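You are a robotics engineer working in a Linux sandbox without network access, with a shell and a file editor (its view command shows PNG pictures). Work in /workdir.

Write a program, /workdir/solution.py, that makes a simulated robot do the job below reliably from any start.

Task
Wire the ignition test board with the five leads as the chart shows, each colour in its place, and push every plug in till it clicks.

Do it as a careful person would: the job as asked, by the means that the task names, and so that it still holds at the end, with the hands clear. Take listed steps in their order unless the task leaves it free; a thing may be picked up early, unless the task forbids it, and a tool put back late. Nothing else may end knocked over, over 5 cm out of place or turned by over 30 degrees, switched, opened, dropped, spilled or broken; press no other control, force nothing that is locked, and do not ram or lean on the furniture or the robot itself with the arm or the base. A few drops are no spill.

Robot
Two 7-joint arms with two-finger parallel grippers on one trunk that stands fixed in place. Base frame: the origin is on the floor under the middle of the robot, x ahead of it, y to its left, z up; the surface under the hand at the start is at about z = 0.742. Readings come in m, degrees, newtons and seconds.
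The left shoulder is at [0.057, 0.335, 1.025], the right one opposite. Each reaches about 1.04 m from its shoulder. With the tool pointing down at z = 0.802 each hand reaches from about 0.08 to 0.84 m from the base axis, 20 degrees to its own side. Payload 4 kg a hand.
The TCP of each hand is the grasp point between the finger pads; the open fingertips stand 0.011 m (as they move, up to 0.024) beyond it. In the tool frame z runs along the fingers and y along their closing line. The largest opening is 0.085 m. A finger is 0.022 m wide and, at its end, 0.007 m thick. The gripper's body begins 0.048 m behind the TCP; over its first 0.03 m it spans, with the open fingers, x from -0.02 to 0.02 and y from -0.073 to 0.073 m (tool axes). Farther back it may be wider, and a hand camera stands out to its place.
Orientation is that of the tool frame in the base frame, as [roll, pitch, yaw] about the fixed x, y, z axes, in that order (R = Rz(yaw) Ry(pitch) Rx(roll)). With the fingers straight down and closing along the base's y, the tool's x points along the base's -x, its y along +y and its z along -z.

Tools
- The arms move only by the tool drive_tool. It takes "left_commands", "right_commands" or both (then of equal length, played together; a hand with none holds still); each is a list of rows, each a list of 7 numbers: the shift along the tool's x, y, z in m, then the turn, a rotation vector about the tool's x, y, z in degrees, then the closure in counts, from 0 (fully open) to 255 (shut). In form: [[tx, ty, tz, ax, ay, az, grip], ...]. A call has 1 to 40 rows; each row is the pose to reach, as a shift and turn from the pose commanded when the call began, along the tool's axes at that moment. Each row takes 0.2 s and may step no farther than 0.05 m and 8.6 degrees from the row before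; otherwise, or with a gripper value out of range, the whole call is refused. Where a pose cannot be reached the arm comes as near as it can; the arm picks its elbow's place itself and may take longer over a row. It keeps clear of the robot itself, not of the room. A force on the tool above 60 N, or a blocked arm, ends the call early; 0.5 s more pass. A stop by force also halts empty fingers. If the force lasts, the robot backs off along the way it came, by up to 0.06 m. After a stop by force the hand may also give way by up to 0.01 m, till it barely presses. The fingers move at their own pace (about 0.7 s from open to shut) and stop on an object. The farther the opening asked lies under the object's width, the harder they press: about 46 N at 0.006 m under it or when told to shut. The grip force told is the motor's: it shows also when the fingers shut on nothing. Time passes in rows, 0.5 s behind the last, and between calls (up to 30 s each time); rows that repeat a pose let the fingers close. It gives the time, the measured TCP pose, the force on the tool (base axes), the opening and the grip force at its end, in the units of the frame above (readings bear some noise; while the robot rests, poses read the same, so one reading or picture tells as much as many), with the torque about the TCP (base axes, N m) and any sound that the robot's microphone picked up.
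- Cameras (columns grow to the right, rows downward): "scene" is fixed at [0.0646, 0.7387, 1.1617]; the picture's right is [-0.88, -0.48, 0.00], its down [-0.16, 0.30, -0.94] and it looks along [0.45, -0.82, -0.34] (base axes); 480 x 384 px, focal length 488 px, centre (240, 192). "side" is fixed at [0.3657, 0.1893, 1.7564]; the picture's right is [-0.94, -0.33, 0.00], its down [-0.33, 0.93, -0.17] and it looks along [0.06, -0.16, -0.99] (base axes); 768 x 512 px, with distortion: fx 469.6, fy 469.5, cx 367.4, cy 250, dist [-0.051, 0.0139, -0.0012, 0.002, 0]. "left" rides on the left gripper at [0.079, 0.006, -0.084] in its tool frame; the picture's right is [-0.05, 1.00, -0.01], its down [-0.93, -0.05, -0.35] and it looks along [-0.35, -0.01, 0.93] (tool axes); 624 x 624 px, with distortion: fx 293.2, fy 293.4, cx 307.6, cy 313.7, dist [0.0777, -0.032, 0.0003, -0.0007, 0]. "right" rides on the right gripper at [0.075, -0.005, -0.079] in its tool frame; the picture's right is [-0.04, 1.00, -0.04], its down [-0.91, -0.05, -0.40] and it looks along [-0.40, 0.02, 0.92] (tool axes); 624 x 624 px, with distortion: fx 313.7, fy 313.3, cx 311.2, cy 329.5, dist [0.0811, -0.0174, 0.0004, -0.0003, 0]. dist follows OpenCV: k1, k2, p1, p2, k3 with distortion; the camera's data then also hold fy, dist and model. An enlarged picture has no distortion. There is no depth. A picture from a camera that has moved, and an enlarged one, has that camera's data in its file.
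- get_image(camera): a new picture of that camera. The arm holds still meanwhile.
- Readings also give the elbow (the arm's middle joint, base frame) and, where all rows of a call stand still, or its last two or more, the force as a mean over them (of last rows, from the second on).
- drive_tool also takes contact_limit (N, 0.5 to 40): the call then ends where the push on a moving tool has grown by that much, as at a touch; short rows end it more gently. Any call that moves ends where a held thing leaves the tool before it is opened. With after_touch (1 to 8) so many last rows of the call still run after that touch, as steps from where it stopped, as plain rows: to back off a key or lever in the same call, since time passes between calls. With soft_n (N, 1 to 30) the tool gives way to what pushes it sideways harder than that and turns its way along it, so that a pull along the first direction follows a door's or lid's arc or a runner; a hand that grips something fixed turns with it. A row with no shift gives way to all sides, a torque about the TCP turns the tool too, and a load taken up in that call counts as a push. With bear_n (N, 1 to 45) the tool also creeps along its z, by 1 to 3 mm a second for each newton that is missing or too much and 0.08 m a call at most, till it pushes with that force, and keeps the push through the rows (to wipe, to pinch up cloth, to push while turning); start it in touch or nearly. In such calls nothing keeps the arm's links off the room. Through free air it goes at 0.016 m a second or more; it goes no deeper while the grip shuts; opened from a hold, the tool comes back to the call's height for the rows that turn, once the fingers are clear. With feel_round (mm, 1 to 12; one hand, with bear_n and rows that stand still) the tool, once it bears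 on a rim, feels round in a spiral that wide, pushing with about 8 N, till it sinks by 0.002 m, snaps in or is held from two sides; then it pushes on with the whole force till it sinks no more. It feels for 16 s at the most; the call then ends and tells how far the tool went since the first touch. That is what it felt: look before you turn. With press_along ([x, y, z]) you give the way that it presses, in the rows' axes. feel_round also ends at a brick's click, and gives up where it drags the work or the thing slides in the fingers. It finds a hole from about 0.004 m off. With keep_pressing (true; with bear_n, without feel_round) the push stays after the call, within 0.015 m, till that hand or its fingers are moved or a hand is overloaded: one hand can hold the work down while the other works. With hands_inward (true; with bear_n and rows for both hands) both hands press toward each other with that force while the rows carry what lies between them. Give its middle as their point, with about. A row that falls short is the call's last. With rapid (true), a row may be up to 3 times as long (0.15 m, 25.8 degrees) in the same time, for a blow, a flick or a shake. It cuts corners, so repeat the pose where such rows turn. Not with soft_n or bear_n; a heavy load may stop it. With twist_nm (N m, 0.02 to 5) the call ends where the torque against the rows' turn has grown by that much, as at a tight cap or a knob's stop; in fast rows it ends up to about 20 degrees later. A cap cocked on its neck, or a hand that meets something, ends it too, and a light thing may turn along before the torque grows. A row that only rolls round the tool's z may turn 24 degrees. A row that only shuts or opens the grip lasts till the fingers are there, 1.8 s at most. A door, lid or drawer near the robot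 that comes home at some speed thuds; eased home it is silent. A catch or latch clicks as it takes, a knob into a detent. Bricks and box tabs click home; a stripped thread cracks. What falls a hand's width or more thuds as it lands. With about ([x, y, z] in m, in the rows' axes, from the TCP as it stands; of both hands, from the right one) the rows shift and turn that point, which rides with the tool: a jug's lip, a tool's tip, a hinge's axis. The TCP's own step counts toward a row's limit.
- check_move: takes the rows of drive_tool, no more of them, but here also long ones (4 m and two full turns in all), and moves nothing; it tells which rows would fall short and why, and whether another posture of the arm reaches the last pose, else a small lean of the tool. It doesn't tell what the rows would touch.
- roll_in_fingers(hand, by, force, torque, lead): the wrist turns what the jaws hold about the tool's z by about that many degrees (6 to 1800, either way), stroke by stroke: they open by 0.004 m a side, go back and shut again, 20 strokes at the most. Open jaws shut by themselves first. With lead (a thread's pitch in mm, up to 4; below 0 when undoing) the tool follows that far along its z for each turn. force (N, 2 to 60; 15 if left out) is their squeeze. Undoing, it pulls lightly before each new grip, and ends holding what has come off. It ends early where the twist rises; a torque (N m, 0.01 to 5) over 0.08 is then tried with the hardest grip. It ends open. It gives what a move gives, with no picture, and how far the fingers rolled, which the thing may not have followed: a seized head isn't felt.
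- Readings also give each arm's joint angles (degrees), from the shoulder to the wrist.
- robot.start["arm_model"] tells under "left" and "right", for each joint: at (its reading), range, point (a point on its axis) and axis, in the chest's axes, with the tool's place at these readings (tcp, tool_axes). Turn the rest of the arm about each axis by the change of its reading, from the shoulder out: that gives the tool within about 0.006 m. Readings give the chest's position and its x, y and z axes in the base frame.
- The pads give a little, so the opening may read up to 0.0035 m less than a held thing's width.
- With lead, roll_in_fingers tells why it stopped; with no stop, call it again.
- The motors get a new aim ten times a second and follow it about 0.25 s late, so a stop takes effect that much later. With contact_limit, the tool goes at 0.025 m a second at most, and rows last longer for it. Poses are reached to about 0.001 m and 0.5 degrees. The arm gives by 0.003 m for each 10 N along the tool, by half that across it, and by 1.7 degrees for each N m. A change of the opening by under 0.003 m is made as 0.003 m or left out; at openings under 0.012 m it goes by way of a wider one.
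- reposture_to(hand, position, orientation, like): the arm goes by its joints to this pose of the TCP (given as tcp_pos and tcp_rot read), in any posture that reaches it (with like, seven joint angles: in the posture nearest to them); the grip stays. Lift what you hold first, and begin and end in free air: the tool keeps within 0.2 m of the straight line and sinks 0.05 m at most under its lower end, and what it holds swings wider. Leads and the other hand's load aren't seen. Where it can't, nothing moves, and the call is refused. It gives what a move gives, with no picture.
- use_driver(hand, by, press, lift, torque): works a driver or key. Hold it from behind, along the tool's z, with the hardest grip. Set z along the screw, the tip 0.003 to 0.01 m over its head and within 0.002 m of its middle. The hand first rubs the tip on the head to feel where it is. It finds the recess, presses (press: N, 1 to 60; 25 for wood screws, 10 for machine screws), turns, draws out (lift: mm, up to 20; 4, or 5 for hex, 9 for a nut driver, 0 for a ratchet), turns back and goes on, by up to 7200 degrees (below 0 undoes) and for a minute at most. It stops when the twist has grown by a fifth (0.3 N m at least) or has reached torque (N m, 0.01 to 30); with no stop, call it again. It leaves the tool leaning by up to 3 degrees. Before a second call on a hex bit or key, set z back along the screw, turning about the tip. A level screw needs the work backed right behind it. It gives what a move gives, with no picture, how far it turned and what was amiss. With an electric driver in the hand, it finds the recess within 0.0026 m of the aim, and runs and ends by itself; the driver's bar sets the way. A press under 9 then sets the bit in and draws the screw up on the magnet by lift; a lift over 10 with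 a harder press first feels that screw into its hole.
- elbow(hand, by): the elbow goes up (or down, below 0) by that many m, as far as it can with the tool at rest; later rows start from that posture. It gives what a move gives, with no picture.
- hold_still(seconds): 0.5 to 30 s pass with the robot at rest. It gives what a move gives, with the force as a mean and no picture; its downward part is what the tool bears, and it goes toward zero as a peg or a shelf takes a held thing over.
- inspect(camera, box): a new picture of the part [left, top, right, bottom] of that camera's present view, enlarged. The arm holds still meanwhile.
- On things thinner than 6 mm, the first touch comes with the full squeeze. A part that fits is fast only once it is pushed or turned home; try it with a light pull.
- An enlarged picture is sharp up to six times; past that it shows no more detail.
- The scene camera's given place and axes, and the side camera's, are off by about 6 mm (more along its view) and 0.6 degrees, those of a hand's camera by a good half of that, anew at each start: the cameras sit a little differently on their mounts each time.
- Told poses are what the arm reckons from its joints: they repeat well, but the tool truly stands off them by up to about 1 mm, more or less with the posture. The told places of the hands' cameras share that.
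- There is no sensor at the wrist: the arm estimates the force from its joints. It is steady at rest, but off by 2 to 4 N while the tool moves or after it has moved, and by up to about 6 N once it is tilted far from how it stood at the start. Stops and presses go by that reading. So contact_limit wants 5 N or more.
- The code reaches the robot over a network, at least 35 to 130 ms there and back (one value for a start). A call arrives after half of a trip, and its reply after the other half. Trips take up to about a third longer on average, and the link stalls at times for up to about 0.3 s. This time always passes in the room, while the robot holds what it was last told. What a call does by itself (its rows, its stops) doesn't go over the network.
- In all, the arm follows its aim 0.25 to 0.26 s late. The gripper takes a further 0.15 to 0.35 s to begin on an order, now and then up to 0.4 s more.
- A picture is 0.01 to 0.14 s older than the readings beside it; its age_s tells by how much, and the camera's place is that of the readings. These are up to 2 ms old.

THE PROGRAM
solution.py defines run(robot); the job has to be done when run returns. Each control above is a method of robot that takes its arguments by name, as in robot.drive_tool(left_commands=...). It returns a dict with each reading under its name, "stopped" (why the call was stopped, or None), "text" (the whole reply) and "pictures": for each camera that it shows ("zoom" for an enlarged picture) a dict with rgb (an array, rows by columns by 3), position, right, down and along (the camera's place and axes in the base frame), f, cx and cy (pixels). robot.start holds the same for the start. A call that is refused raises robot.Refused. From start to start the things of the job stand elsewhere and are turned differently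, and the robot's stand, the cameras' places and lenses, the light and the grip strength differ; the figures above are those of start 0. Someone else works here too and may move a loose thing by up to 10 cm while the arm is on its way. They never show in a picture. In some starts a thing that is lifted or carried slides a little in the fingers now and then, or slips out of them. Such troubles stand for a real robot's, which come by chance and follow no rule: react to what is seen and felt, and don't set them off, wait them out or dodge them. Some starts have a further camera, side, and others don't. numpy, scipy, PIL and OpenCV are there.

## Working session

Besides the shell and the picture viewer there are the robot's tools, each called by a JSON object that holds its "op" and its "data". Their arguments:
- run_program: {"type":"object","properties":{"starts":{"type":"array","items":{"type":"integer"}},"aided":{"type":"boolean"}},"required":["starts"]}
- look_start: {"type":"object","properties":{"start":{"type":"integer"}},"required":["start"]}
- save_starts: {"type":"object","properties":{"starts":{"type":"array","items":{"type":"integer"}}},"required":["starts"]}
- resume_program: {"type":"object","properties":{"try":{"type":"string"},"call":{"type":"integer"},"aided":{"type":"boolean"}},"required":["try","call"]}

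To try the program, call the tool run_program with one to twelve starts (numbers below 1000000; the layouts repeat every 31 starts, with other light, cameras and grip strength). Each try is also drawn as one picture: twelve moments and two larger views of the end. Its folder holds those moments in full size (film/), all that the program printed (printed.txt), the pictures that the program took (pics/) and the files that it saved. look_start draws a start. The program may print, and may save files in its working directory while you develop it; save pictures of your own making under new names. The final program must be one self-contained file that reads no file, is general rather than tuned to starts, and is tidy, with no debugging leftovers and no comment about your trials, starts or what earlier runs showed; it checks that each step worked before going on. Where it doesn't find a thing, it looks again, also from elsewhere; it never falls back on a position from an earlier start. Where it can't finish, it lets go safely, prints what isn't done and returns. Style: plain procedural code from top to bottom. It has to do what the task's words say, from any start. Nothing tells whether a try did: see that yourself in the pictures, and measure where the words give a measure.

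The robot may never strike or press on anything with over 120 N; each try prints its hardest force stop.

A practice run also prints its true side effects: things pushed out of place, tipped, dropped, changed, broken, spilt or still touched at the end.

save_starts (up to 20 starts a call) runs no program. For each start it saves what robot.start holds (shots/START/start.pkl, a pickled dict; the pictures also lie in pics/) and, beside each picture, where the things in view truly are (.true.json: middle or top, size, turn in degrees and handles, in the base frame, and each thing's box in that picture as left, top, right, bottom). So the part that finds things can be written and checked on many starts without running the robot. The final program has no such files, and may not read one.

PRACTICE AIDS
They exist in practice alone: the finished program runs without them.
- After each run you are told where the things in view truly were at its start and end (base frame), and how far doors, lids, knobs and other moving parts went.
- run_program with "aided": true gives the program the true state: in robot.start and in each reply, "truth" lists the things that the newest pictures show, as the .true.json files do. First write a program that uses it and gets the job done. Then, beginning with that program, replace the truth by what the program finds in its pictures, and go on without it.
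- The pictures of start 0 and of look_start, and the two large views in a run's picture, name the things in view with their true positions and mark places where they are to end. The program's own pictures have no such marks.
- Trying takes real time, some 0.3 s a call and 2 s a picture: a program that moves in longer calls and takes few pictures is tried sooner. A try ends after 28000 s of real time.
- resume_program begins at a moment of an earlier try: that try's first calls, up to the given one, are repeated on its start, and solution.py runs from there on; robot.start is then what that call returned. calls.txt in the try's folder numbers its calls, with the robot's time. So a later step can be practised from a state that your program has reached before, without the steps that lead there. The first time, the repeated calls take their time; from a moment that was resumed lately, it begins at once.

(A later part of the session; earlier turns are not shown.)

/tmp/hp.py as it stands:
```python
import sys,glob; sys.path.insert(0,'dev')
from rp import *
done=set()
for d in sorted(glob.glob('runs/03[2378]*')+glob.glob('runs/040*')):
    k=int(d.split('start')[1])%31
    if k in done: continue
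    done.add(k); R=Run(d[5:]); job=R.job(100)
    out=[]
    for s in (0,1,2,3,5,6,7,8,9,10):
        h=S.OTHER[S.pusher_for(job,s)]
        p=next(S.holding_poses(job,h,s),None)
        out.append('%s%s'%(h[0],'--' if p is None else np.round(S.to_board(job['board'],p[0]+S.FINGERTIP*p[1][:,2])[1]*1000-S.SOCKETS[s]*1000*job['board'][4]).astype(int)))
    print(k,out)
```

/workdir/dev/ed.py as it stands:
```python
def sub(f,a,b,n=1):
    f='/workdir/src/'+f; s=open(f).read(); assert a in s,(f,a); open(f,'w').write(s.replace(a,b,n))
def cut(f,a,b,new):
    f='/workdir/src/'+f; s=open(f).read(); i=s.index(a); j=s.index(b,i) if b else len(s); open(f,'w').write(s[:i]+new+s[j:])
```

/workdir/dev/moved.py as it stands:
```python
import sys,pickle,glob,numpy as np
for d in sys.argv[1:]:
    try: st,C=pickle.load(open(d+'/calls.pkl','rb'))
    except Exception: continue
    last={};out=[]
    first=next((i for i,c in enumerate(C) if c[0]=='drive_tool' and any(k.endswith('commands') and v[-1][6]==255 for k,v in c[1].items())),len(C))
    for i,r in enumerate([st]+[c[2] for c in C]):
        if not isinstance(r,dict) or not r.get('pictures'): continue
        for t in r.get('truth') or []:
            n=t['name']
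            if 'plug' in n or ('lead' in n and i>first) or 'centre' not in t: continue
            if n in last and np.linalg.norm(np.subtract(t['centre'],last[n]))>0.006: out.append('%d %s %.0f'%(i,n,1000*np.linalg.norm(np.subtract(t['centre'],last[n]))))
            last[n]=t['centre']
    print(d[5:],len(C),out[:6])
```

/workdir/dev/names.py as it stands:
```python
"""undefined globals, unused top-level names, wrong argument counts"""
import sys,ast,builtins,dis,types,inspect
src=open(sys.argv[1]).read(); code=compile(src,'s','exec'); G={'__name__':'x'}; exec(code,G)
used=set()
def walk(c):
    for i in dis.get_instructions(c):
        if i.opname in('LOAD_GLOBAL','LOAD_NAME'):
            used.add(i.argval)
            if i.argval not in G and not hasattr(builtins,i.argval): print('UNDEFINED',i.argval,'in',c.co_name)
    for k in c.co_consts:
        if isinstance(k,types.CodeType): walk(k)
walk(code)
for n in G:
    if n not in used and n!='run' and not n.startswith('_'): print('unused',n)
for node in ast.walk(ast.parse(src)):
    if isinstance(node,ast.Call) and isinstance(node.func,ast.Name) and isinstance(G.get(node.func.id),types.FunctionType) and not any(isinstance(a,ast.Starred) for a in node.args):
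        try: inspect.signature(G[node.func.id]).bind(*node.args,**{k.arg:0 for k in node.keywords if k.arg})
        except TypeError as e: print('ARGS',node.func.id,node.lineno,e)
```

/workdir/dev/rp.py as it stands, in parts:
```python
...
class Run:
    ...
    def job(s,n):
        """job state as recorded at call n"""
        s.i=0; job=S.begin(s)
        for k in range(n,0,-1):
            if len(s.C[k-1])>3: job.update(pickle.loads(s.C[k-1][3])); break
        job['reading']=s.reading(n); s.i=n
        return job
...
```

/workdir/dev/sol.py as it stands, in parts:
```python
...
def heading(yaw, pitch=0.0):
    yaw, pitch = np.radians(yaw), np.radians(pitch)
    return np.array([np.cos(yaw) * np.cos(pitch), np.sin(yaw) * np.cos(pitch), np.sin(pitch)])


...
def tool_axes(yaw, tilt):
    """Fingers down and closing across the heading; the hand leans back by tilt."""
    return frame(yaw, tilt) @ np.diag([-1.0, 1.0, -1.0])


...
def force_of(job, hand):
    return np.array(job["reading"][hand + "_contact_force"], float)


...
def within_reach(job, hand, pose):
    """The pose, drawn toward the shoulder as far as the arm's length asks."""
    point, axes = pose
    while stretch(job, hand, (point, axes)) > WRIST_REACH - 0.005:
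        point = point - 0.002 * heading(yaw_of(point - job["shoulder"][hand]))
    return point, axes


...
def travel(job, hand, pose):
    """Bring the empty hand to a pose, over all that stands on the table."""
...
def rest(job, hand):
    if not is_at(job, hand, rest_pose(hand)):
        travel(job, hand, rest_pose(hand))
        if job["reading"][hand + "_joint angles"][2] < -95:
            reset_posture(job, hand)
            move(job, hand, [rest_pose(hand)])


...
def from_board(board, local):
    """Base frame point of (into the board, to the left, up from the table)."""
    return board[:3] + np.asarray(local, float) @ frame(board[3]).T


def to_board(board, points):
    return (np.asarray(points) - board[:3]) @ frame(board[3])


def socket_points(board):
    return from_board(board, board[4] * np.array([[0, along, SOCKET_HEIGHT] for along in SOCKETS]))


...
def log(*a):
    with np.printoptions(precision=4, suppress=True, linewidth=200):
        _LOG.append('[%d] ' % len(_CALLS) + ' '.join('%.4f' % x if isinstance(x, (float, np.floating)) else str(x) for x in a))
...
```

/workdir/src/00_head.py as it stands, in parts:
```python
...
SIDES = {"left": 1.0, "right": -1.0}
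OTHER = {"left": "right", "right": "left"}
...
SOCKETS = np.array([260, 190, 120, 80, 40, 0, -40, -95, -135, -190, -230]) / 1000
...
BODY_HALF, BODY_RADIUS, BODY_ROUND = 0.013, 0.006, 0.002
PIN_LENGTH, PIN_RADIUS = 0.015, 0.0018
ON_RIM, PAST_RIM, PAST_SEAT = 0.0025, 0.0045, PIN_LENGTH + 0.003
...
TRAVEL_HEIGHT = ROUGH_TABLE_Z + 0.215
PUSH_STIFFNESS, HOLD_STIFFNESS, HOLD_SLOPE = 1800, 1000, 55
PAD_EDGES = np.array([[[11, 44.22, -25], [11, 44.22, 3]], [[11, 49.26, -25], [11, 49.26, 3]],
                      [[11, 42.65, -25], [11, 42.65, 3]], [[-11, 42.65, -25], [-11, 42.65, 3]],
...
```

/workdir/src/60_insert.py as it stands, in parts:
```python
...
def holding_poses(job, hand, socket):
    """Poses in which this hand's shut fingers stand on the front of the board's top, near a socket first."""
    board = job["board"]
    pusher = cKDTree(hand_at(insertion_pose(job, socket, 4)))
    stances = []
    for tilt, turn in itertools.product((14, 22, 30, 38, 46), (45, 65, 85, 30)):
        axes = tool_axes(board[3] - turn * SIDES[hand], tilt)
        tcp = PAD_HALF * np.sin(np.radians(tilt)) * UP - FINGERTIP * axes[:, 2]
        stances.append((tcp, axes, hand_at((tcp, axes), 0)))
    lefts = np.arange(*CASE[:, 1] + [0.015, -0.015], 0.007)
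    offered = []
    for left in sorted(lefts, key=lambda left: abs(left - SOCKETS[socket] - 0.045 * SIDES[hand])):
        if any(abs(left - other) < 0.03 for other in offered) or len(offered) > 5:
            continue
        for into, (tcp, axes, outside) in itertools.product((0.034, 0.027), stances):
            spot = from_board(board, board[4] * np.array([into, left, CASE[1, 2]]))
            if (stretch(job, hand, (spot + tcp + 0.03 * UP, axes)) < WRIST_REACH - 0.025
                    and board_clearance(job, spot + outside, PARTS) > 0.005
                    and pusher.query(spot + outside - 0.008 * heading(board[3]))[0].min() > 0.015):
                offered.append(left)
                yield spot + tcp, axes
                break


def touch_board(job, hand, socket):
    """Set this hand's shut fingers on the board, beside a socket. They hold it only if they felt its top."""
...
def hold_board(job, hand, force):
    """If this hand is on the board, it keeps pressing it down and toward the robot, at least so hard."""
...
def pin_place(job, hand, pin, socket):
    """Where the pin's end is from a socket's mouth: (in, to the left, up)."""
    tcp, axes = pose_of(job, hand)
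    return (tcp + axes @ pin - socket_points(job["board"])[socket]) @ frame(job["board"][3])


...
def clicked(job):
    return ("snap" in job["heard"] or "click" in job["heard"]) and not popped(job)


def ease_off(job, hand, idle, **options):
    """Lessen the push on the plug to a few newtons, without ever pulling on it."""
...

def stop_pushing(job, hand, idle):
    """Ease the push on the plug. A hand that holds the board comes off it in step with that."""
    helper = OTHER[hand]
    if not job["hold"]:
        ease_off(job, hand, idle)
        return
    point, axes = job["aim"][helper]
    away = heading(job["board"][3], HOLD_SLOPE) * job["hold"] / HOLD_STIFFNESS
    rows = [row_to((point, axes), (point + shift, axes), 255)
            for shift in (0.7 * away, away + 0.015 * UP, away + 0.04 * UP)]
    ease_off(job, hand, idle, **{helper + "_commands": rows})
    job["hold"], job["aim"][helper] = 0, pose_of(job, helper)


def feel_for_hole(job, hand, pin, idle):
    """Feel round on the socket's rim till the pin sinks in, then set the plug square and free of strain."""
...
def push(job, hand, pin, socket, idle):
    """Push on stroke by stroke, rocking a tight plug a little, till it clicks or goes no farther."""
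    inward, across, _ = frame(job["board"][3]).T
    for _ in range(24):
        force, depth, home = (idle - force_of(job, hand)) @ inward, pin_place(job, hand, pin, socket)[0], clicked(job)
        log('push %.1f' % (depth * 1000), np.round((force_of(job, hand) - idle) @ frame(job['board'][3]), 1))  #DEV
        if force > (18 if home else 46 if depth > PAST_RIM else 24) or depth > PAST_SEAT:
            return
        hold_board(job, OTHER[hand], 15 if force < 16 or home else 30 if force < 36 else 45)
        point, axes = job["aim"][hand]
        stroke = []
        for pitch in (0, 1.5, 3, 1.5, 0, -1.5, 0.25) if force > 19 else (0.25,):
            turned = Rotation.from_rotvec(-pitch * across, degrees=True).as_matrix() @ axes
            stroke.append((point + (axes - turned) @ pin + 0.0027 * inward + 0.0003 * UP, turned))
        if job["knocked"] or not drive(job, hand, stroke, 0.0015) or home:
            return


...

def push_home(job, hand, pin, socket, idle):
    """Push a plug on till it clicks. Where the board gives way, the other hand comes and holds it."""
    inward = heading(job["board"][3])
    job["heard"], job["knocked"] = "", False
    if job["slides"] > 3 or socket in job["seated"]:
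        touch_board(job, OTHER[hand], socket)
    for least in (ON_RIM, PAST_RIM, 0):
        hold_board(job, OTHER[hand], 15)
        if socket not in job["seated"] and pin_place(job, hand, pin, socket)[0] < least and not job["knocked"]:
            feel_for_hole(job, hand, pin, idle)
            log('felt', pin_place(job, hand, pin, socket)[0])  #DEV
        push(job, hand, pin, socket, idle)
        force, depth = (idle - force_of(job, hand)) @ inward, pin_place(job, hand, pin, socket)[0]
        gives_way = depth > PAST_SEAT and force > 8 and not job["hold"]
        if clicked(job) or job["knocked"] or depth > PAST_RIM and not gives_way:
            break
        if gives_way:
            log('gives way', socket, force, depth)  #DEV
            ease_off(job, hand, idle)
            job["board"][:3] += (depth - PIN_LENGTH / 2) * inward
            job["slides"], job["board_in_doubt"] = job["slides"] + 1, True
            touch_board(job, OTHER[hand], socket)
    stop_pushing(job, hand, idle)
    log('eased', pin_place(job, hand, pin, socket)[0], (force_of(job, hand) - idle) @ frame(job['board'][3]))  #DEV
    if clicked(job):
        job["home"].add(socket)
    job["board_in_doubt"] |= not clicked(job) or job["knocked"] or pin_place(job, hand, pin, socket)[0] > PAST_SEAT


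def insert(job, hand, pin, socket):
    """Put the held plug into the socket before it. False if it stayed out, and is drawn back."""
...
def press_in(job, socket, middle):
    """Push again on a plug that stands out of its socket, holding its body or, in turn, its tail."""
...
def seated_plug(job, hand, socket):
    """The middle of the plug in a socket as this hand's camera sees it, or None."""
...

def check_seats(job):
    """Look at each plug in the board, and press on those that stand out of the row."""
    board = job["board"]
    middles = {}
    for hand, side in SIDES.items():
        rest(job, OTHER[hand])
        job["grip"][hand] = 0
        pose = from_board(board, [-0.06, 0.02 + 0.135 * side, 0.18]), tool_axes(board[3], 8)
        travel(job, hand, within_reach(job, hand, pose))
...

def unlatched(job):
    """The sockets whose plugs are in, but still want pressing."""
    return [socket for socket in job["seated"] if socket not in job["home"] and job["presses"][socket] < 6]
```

```bash
cd /workdir && python3 - <<'E'
import sys; sys.path.insert(0,'dev')
from ed import *
sub('00_head.py','PUSH_STIFFNESS, HOLD_STIFFNESS, HOLD_SLOPE = 1800, 1000, 55\n','PUSH_STIFFNESS, HOLD_STIFFNESS = 1800, 1000\nLIGHT_HOLD, FIRM_HOLD, HOLD_SLOPE = 25, 45, 65\n')
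f='60_insert.py'
sub(f,"(0.034, 0.027), stances","(0.032, 0.026, 0.02), stances")
sub(f,'''        hold_board(job, OTHER[hand], 15 if force < 16 or home else 30 if force < 36 else 45)
''','''        if force > 18:
            hold_board(job, OTHER[hand], FIRM_HOLD)
''')
cut(f,"def push_home","    stop_pushing(job, hand, idle)\n    log('eased'",'''def push_home(job, hand, pin, socket, idle):
    """Push a plug on till it clicks. Where the board gives way, the other hand comes and holds it."""
    inward, helper = heading(job["board"][3]), OTHER[hand]
    job["heard"], job["knocked"] = "", False
    if job["slides"] > 3 or socket in job["seated"]:
        touch_board(job, helper, socket)
    for least in (ON_RIM, PAST_RIM, PAST_RIM):
        hold_board(job, helper, FIRM_HOLD if socket in job["seated"] else LIGHT_HOLD)
        if socket not in job["seated"] and pin_place(job, hand, pin, socket)[0] < least and not job["knocked"]:
            feel_for_hole(job, hand, pin, idle)
            log('felt', pin_place(job, hand, pin, socket)[0])  #DEV
        push(job, hand, pin, socket, idle)
        force, depth = (idle - force_of(job, hand)) @ inward, pin_place(job, hand, pin, socket)[0]
        gives_way = depth > PAST_SEAT and force > 4 and job["hold"] < FIRM_HOLD
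        if clicked(job) or job["knocked"] or depth > PAST_RIM and not gives_way:
            break
        if gives_way:
            log('gives way', socket, force, job['hold'])  #DEV
            job["slides"], job["board_in_doubt"] = job["slides"] + (2 if force < 14 else 1), True
            job["board"][:3] += (depth - PIN_LENGTH / 2) * inward
            hold_board(job, helper, FIRM_HOLD)
            if not job["hold"]:
                ease_off(job, hand, idle)
                touch_board(job, helper, socket)
            if not job["hold"]:
                break
''')
cut(f,"def check_seats","def unlatched",'''def seated_plugs(job):
    """The middles of the plugs that are seen in their sockets."""
    board, middles = job["board"], {}
    for hand, side in SIDES.items():
        rest(job, OTHER[hand])
        job["grip"][hand] = 0
        pose = from_board(board, [-0.06, 0.02 + 0.135 * side, 0.18]), tool_axes(board[3], 8)
        travel(job, hand, within_reach(job, hand, pose))
        for socket in job["seated"]:
            if (SOCKETS[socket] - 0.02) * side > 0:
                middles[socket] = seated_plug(job, hand, socket)
    return {socket: middle for socket, middle in middles.items() if middle is not None}


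def standing_out(board, middle):
    return -to_board(board, middle)[0] - BODY_HALF * board[4]


def board_by_plugs(job, middles):
    """The board whose face fits the row of the latched plugs."""
    def changed(change):
        return job["board"] + np.r_[0.004 * change[0] * heading(job["board"][3]), change[1], 0]

    def misses(change):
        return np.r_[[1000 * standing_out(changed(change), middles[socket])
                      for socket in job["home"] & set(middles)], change]

    return changed(least_squares(misses, [0, 0], loss="soft_l1").x)


def check_seats(job):
    """Look at each plug in the board, and press on those that stand out of the row or never clicked."""
    for _ in range(3):
        middles = seated_plugs(job)
        row = board_by_plugs(job, middles)
        if len(middles) < 4 or np.abs(socket_points(row) - socket_points(job["board"])).max() < 0.004:
            break
        job["board"] = row
    if len(job["seated"]) - len(middles) > 2:
        job["board_in_doubt"] = True
        return
    job["seated"] = {socket: job["seated"][socket] for socket in middles}
    allowed = {socket: min(0.0007 * presses, 0.002) for socket, presses in enumerate(job["presses"]) if presses}
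    allowed.update({socket: 0.0035 for socket in job["home"]})
    job["home"] = {socket for socket, middle in middles.items() if standing_out(row, middle) < allowed.get(socket, -1)}
    for socket in unlatched(job):
        press_in(job, socket, middles[socket])


''')
E
./test.sh t/lim.py; sed -i 's/job=R.job(100)/job=R.job(min(100,len(R.C)))/; s/^    done.add(k); R=Run(d\[5:\]);/    R=Run(d[5:])\n    if len(R.C)<100: continue\n    done.add(k);/' /tmp/hp.py; timeout 550 python3 /tmp/hp.py
```

```text
0 ['r-77', 'r-84', 'r-84', 'r-79', 'l80', 'l78', 'l84', 'l75', 'l74', 'l79']
10 ['r-81', 'r-81', 'r-81', 'r-83', 'l77', 'l82', 'l81', 'l79', 'l78', 'l76']
11 ['r-75', 'r-82', 'r-82', 'r-84', 'l78', 'l83', 'l82', 'l73', 'l72', 'l77']
13 ['r-78', 'r-78', 'r-104', 'r-86', 'l87', 'l79', 'l78', 'l76', 'l75', 'l80']
4 ['r-77', 'r-84', 'r-84', 'r-79', 'r-90', 'l78', 'l84', 'l75', 'l74', 'l79']
5 ['r-80', 'r-80', 'r-80', 'r-82', 'r-86', 'l81', 'l80', 'l78', 'l77', 'l82']
6 ['r-78', 'r-78', 'r-104', 'r-86', 'l87', 'l79', 'l78', 'l76', 'l75', 'l80']
9 ['r-83', 'r-77', 'r-103', 'r-85', 'l86', 'l104', 'l77', 'l75', 'l81', 'l79']
12 ['r-78', 'r-78', 'r-104', 'r-86', 'l87', 'l105', 'l78', 'l76', 'l75', 'l80']
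14 ['r-85', 'r-85', 'r-85', 'r-80', 'r-91', 'l79', 'l85', 'l76', 'l75', 'l80']
1 ['r-81', 'r-81', 'r-81', 'r-84', 'r-95', 'l83', 'l81', 'l79', 'l78', 'l76']
2 ['r-77', 'r-77', 'r-103', 'r-86', 'l86', 'l104', 'l77', 'l75', 'l74', 'l79']
3 ['r-74', 'r-81', 'r-81', 'r-83', 'l77', 'l82', 'l81', 'l79', 'l78', 'l83']
7 ['r-74', 'r-81', 'r-81', 'r-83', 'r-94', 'l82', 'l81', 'l79', 'l78', 'l76']
8 ['r-80', 'r-80', 'r-80', 'r-82', 'l77', 'l81', 'l80', 'l78', 'l78', 'l76']
15 ['r-83', 'r-77', 'r-103', 'r-85', 'l86', 'l104', 'l77', 'l75', 'l81', 'l79']
```

{"op": "run_program", "data": {"starts": [102,93,106,133,126,135], "aided": true}}

```text
start 102: the program ran to its end; ended at 1525 s after 855 calls; force stops 0; side effects: none; picture: runs/049_start102/film.png
truly, at the start (base frame, m): red lead middle [0.353, -0.156, 0.738]; red plug middle [0.457, -0.132, 0.741], turned -68.0 degrees; red plug middle [0.458, -0.113, 0.741], turned -68.0 degrees; orange lead middle [0.302, -0.359, 0.737]; orange plug middle [0.424, -0.325, 0.741], turned -84.0 degrees; orange plug middle [0.402, -0.413, 0.741], turned -103.0 degrees; green lead middle [0.417, 0.053, 0.739]; green plug middle [0.517, 0.082, 0.741], turned -98.0 degrees; green plug middle [0.537, 0.028, 0.741], turned -81.0 degrees; blue lead middle [0.377, -0.221, 0.737]; blue plug middle [0.492, -0.209, 0.741], turned -97.0 degrees; blue plug middle [0.485, -0.261, 0.741], turned -97.0 degrees; yellow lead middle [0.407, 0.014, 0.737]; yellow plug middle [0.502, -0.05, 0.741], turned -127.0 degrees; yellow plug middle [0.491, -0.059, 0.741], turned -122.0 degrees; ignition test board middle [0.635, -0.23, 0.809], turned -94.0 degrees
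truly, at the end (base frame, m): red lead middle [0.47, -0.398, 0.76]; red plug middle [0.572, -0.369, 0.763], turned -113.0 degrees; red plug middle [0.558, -0.456, 0.763], turned -100.0 degrees; orange lead middle [0.476, -0.302, 0.751]; orange plug middle [0.579, -0.333, 0.763], turned -100.0 degrees; orange plug middle [0.587, -0.283, 0.763], turned -100.0 degrees; green lead middle [0.48, -0.324, 0.757]; green plug middle [0.564, -0.419, 0.763], turned 93.0 degrees; green plug middle [0.593, -0.246, 0.763], turned -99.0 degrees; blue lead middle [0.515, -0.11, 0.746]; blue plug middle [0.606, -0.173, 0.763], turned -100.0 degrees; blue plug middle [0.622, -0.073, 0.763], turned -99.0 degrees; yellow lead middle [0.516, -0.06, 0.749]; yellow plug middle [0.633, -0.009, 0.763], turned -100.0 degrees; yellow plug middle [0.612, -0.138, 0.763], turned -98.0 degrees; dowel sleeve middle [0.434, 0.396, 0.753], turned -85.0 degrees
10 of 10 plugs are home.

start 93: the program ran to its end; ended at 1374 s after 840 calls; force stops 0; side effects: none; picture: runs/049_start93/film.png
truly, at the start (base frame, m): red lead middle [0.447, 0.057, 0.745]; red plug middle [0.577, 0.095, 0.748], turned -71.0 degrees; red plug middle [0.535, 0.003, 0.748], turned -79.0 degrees; orange lead middle [0.367, -0.212, 0.745]; orange plug middle [0.504, -0.196, 0.748], turned -86.0 degrees; orange plug middle [0.45, -0.267, 0.748], turned -102.0 degrees; green lead middle [0.49, 0.264, 0.746]; green plug middle [0.597, 0.312, 0.748], turned -79.0 degrees; green plug middle [0.607, 0.261, 0.748], turned -78.0 degrees; blue lead middle [0.408, -0.111, 0.745]; blue plug middle [0.514, -0.046, 0.748], turned -62.0 degrees; blue plug middle [0.511, -0.086, 0.748], turned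 -65.0 degrees; yellow lead middle [0.459, 0.249, 0.749]; yellow plug middle [0.547, 0.187, 0.749], turned -161.0 degrees; yellow plug middle [0.511, 0.143, 0.748], turned -121.0 degrees; ignition test board middle [0.664, -0.002, 0.823], turned -103.0 degrees
truly, at the end (base frame, m): red lead middle [0.473, -0.181, 0.761]; red plug middle [0.566, -0.246, 0.772], turned -107.0 degrees; red plug middle [0.585, -0.152, 0.772], turned -101.0 degrees; orange lead middle [0.487, -0.078, 0.754]; orange plug middle [0.603, -0.058, 0.772], turned -101.0 degrees; orange plug middle [0.593, -0.112, 0.773], turned -101.0 degrees; green lead middle [0.491, -0.092, 0.756]; green plug middle [0.574, -0.206, 0.773], turned 79.0 degrees; green plug middle [0.611, -0.018, 0.773], turned 79.0 degrees; blue lead middle [0.529, 0.141, 0.757]; blue plug middle [0.648, 0.17, 0.772], turned -101.0 degrees; blue plug middle [0.627, 0.061, 0.772], turned -101.0 degrees; yellow lead middle [0.542, 0.196, 0.755]; yellow plug middle [0.661, 0.24, 0.772], turned -101.0 degrees; yellow plug middle [0.634, 0.101, 0.772], turned -101.0 degrees; dowel sleeve middle [0.461, 0.486, 0.76], turned -106.0 degrees
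10 of 10 plugs are home.

start 106: the program ran to its end; ended at 1936 s after 1169 calls; force stops 0; side effects: none; picture: runs/049_start106/film.png
truly, at the start (base frame, m): red lead middle [0.485, -0.014, 0.745]; red plug middle [0.591, 0.033, 0.748], turned -79.0 degrees; red plug middle [0.601, -0.018, 0.748], turned -79.0 degrees; orange lead middle [0.395, -0.235, 0.745]; orange plug middle [0.513, -0.237, 0.748], turned -101.0 degrees; orange plug middle [0.501, -0.248, 0.748], turned -90.0 degrees; green lead middle [0.601, 0.299, 0.745]; green plug middle [0.701, 0.277, 0.748], turned -132.0 degrees; green plug middle [0.683, 0.193, 0.748], turned -136.0 degrees; blue lead middle [0.443, -0.117, 0.745]; blue plug middle [0.574, -0.079, 0.748], turned -80.0 degrees; blue plug middle [0.528, -0.18, 0.748], turned -88.0 degrees; yellow lead middle [0.502, 0.096, 0.745]; yellow plug middle [0.584, 0.193, 0.748], turned -47.0 degrees; yellow plug middle [0.611, 0.111, 0.748], turned -48.0 degrees; ignition test board middle [0.726, -0.027, 0.817], turned -104.0 degrees
truly, at the end (base frame, m): red lead middle [0.679, -0.258, 0.755]; red plug middle [0.79, -0.213, 0.77], turned -90.0 degrees; red plug middle [0.79, -0.302, 0.77], turned -90.0 degrees; orange lead middle [0.69, -0.165, 0.756]; orange plug middle [0.789, -0.124, 0.77], turned 90.0 degrees; orange plug middle [0.79, -0.176, 0.77], turned 90.0 degrees; green lead middle [0.685, -0.177, 0.757]; green plug middle [0.789, -0.087, 0.77], turned -90.0 degrees; green plug middle [0.79, -0.264, 0.77], turned -90.0 degrees; blue lead middle [0.678, 0.047, 0.755]; blue plug middle [0.788, 0.091, 0.77], turned -90.0 degrees; blue plug middle [0.788, -0.012, 0.77], turned -90.0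 degrees; yellow lead middle [0.68, 0.094, 0.754]; yellow plug middle [0.788, 0.157, 0.77], turned -90.0 degrees; yellow plug middle [0.788, 0.026, 0.77], turned -90.0 degrees; dowel sleeve middle [0.661, 0.456, 0.76], turned -89.0 degrees
10 of 10 plugs are home.

start 133: the program ran to its end; ended at 1655 s after 863 calls; force stops 0; side effects: none; picture: runs/049_start133/film.png
truly, at the start (base frame, m): red lead middle [0.354, -0.155, 0.738]; red plug middle [0.457, -0.131, 0.741], turned -66.0 degrees; red plug middle [0.461, -0.113, 0.741], turned -68.0 degrees; orange lead middle [0.302, -0.359, 0.737]; orange plug middle [0.424, -0.325, 0.741], turned -83.0 degrees; orange plug middle [0.402, -0.413, 0.741], turned -103.0 degrees; green lead middle [0.417, 0.053, 0.739]; green plug middle [0.517, 0.082, 0.741], turned -98.0 degrees; green plug middle [0.537, 0.029, 0.741], turned -81.0 degrees; blue lead middle [0.377, -0.221, 0.737]; blue plug middle [0.492, -0.209, 0.741], turned -97.0 degrees; blue plug middle [0.485, -0.261, 0.741], turned -97.0 degrees; yellow lead middle [0.407, 0.014, 0.737]; yellow plug middle [0.502, -0.05, 0.741], turned -126.0 degrees; yellow plug middle [0.491, -0.059, 0.741], turned -122.0 degrees; dowel sleeve middle [0.442, 0.297, 0.753], turned -85.0 degrees
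truly, at the end (base frame, m): red lead middle [0.449, -0.412, 0.745]; red plug middle [0.559, -0.373, 0.763], turned -94.0 degrees; red plug middle [0.554, -0.461, 0.763], turned -93.0 degrees; orange lead middle [0.458, -0.313, 0.75]; orange plug middle [0.561, -0.336, 0.763], turned -94.0 degrees; orange plug middle [0.565, -0.286, 0.763], turned -94.0 degrees; green lead middle [0.46, -0.338, 0.755]; green plug middle [0.556, -0.424, 0.763], turned 86.0 degrees; green plug middle [0.567, -0.249, 0.763], turned -93.0 degrees; blue lead middle [0.476, -0.114, 0.746]; blue plug middle [0.572, -0.175, 0.763], turned -94.0 degrees; blue plug middle [0.578, -0.074, 0.763], turned -93.0 degrees; yellow lead middle [0.471, -0.067, 0.748]; yellow plug middle [0.582, -0.009, 0.763], turned -94.0 degrees; yellow plug middle [0.574, -0.138, 0.763], turned -94.0 degrees; head washer middle [0.484, 0.451, 0.754], turned -85.0 degrees
10 of 10 plugs are home.

start 126: the program ran to its end; ended at 1359 s after 821 calls; force stops 0; side effects: none; picture: runs/049_start126/film.png
truly, at the start (base frame, m): red lead middle [0.428, -0.086, 0.746]; red plug middle [0.524, -0.126, 0.748], turned -133.0 degrees; red plug middle [0.513, -0.175, 0.748], turned -138.0 degrees; orange lead middle [0.323, -0.304, 0.744]; orange plug middle [0.455, -0.298, 0.748], turned -102.0 degrees; orange plug middle [0.41, -0.34, 0.748], turned -88.0 degrees; green lead middle [0.466, 0.043, 0.744]; green plug middle [0.549, 0.147, 0.748], turned -40.0 degrees; green plug middle [0.567, 0.054, 0.748], turned -37.0 degrees; blue lead middle [0.416, -0.176, 0.744]; blue plug middle [0.485, -0.276, 0.748], turned -161.0 degrees; blue plug middle [0.451, -0.27, 0.748], turned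 -132.0 degrees; yellow lead middle [0.399, -0.018, 0.745]; yellow plug middle [0.529, -0.029, 0.748], turned -104.0 degrees; yellow plug middle [0.478, -0.029, 0.748], turned -81.0 degrees; ignition test board middle [0.613, -0.134, 0.816], turned -97.0 degrees
truly, at the end (base frame, m): red lead middle [0.432, -0.307, 0.753]; red plug middle [0.547, -0.277, 0.77], turned -97.0 degrees; red plug middle [0.536, -0.364, 0.77], turned -97.0 degrees; orange lead middle [0.457, -0.2, 0.758]; orange plug middle [0.557, -0.189, 0.77], turned -97.0 degrees; orange plug middle [0.551, -0.24, 0.77], turned -97.0 degrees; green lead middle [0.449, -0.217, 0.753]; green plug middle [0.561, -0.152, 0.77], turned -97.0 degrees; green plug middle [0.539, -0.327, 0.769], turned -98.0 degrees; blue lead middle [0.48, 0.0, 0.757]; blue plug middle [0.571, -0.079, 0.77], turned -97.0 degrees; blue plug middle [0.583, 0.023, 0.77], turned -97.0 degrees; yellow lead middle [0.507, 0.071, 0.764]; yellow plug middle [0.575, -0.042, 0.77], turned -97.0 degrees; yellow plug middle [0.59, 0.087, 0.77], turned -57.0 degrees; dowel sleeve middle [0.44, 0.412, 0.76], turned -131.0 degrees
10 of 10 plugs are home.

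start 135: the program ran to its end; ended at 1643 s after 912 calls; force stops 0; side effects: none; picture: runs/049_start135/film.png
truly, at the start (base frame, m): red lead middle [0.365, -0.026, 0.746]; red plug middle [0.49, -0.045, 0.749], turned -109.0 degrees; red plug middle [0.453, -0.083, 0.749], turned -101.0 degrees; orange lead middle [0.331, -0.196, 0.745]; orange plug middle [0.436, -0.253, 0.749], turned -123.0 degrees; orange plug middle [0.413, -0.271, 0.749], turned -128.0 degrees; green lead middle [0.351, 0.176, 0.746]; green plug middle [0.47, 0.196, 0.749], turned -92.0 degrees; green plug middle [0.458, 0.159, 0.749], turned -81.0 degrees; blue lead middle [0.386, -0.106, 0.746]; blue plug middle [0.497, -0.14, 0.749], turned -117.0 degrees; blue plug middle [0.473, -0.186, 0.749], turned -121.0 degrees; yellow lead middle [0.392, 0.115, 0.746]; yellow plug middle [0.503, 0.101, 0.749], turned -114.0 degrees; yellow plug middle [0.495, 0.049, 0.749], turned -113.0 degrees; ignition test board middle [0.627, -0.032, 0.821], turned -102.0 degrees
truly, at the end (base frame, m): red lead middle [0.417, -0.205, 0.758]; red plug middle [0.519, -0.268, 0.772], turned 80.0 degrees; red plug middle [0.536, -0.176, 0.772], turned 85.0 degrees; orange lead middle [0.438, -0.091, 0.754]; orange plug middle [0.553, -0.084, 0.772], turned -100.0 degrees; orange plug middle [0.543, -0.137, 0.772], turned -100.0 degrees; green lead middle [0.459, -0.114, 0.759]; green plug middle [0.526, -0.229, 0.772], turned -101.0 degrees; green plug middle [0.56, -0.045, 0.772], turned -100.0 degrees; blue lead middle [0.482, 0.084, 0.768]; blue plug middle [0.573, 0.033, 0.772], turned -39.0 degrees; blue plug middle [0.593, 0.139, 0.772], turned -100.0 degrees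; yellow lead middle [0.499, 0.17, 0.76]; yellow plug middle [0.581, 0.072, 0.772], turned -100.0 degrees; yellow plug middle [0.605, 0.207, 0.772], turned -101.0 degrees; dowel sleeve middle [0.518, 0.451, 0.761], turned -80.0 degrees
10 of 10 plugs are home.
```

```bash
cd /workdir; cp -r src dev/src_v9; python3 dev/moved.py runs/049_start106;  python3 dev/story.py runs/049_start106 | cut -c1-160; grep -E "passed|pop|thud|gives way|touched" runs/049_start106/log.txt | cut -c1-70 | tr '\n' ';'
```

```text
049_start106 1169 ['234 ignition test board 120', '415 ignition test board 6']
== runs/049_start106
62 y(-134,200,6 y39) 0l out(-100,112 c-0.32) slid1.9 slid1.4 STOP@126 the arm was blocked (hand * BOARD SEATS
169 y(-118,108,6 y-45) 2l * HEARD@220 pop lay(-92,144 y-15) BOARD SEATS
285 y(-126,186,10 y-22) 2l lay(-134,138 y0)
318 y(-122,134,6 y-15) 2l lay(-138,88 y0)
351 y(-130,88,6 y-37) 2l STOP@400 the arm was blocked (hand WEAK@401 * BOARD SEATS
444 r(-210,114,6 y14) 8r out(-100,-216 c-0.32) slid1.8 slid1.5 *
507 r(-106,-230,6 y-39) 10r STOP@552 the arm was blocked (hand WEAK@553 * BOARD SEATS
595 b(-224,8,6 y8) 1l out(-142,98 c-0.27) *
650 b(-144,78,6 y-37) 3l lay(-180,46 y0)
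685 b(-170,40,6 y-45) 3l lay(-150,88 y0)
720 b(-136,76,6 y-30) 3l lay(-176,44 y0)
756 b(-158,36,6 y-37) 3l *
813 o(-290,-150,6 y-15) 7r blocked cord 3.0 out(-100,-84 c-0.31)
844 o(-80,-106,6 y15) 7r out(-106,-8 c-0.29) STOP@881 the arm was blocked (hand WEAK@882 *
900 o(-96,-8,6 y83) 6r lay(-144,-38 y0)
941 o(-114,-24,6 y23) 6r width 0.0152 STOP@986 the arm was blocked (hand WEAK@987 *
1006 g(-116,284,6 y-52) 5l out(-170,132 c0.25)
1038 g(-158,62,6 y0) 9r out(-106,-0 c-0.31) STOP@1078 the arm was blocked (hand WEAK@1079 *
1098 g(-112,-10,6 y38) 5r STOP@1137 the arm was blocked (hand WEAK@1138 * SEATS
[116] gives way 0 16.0241 0;[120] touched True [ 0.4844 -1.281  -1.349 ];[208] gives way 2 15.7497 0;[212] touched True [-0.1739  0.1076 -0.5014];[220] heard pop;[390] gives way 2 15.6689 0;[394] touched True [ 0.5213 -0.3203 -1.0377];[543] gives way 10 12.8645 0;[547] touched True [ 0.3608  0.7624 -0.3151];[628] touched True [-0.4103 -0.1016 -0.6257];[791] touched True [-0.2761 -0.2993 -0.9533];[875] touched True [-0.0922  0.0423  0.4994];[979] touched True [0.2216 0.1754 0.7158];[1071] touched True [ 0.1364  1.2455 -0.0548];[1130] touched True [-0.0013 -0.0961 -0.0593];
```

```bash
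cd /workdir && cat build.sh && ./build.sh final && wc solution.py && grep -n "DEV\|log(" solution.py | head; python3 -m pyflakes solution.py 2>&1 | head; awk 'length>110' solution.py | wc -l
```

```text
#!/bin/bash
# ./build.sh dev|final
cd /workdir
if [ "$1" = final ]; then cat src/*.py | grep -v '#DEV$' > solution.py; else cat src/*.py dev/wrap.py > solution.py; fi
cat src/*.py dev/wrap.py > dev/sol.py
python3 -m py_compile solution.py
python3 dev/names.py solution.py
 1926 11918 94809 solution.py
347:        down, right = np.gradient(np.log(view["smooth"]), axis=(0, 1))
553:            in_row &= np.abs(np.log(area / np.sqrt(area[i] * area[j]))) < 0.6
601:    red, green, blue = np.moveaxis(np.log(rgb + 8), -1, 0)
792:    look_of = np.dstack([tint(rgb) * 2.5, np.log(rgb.mean(-1) + 8) * 0.5])
python3.13: No module named pyflakes
51
```

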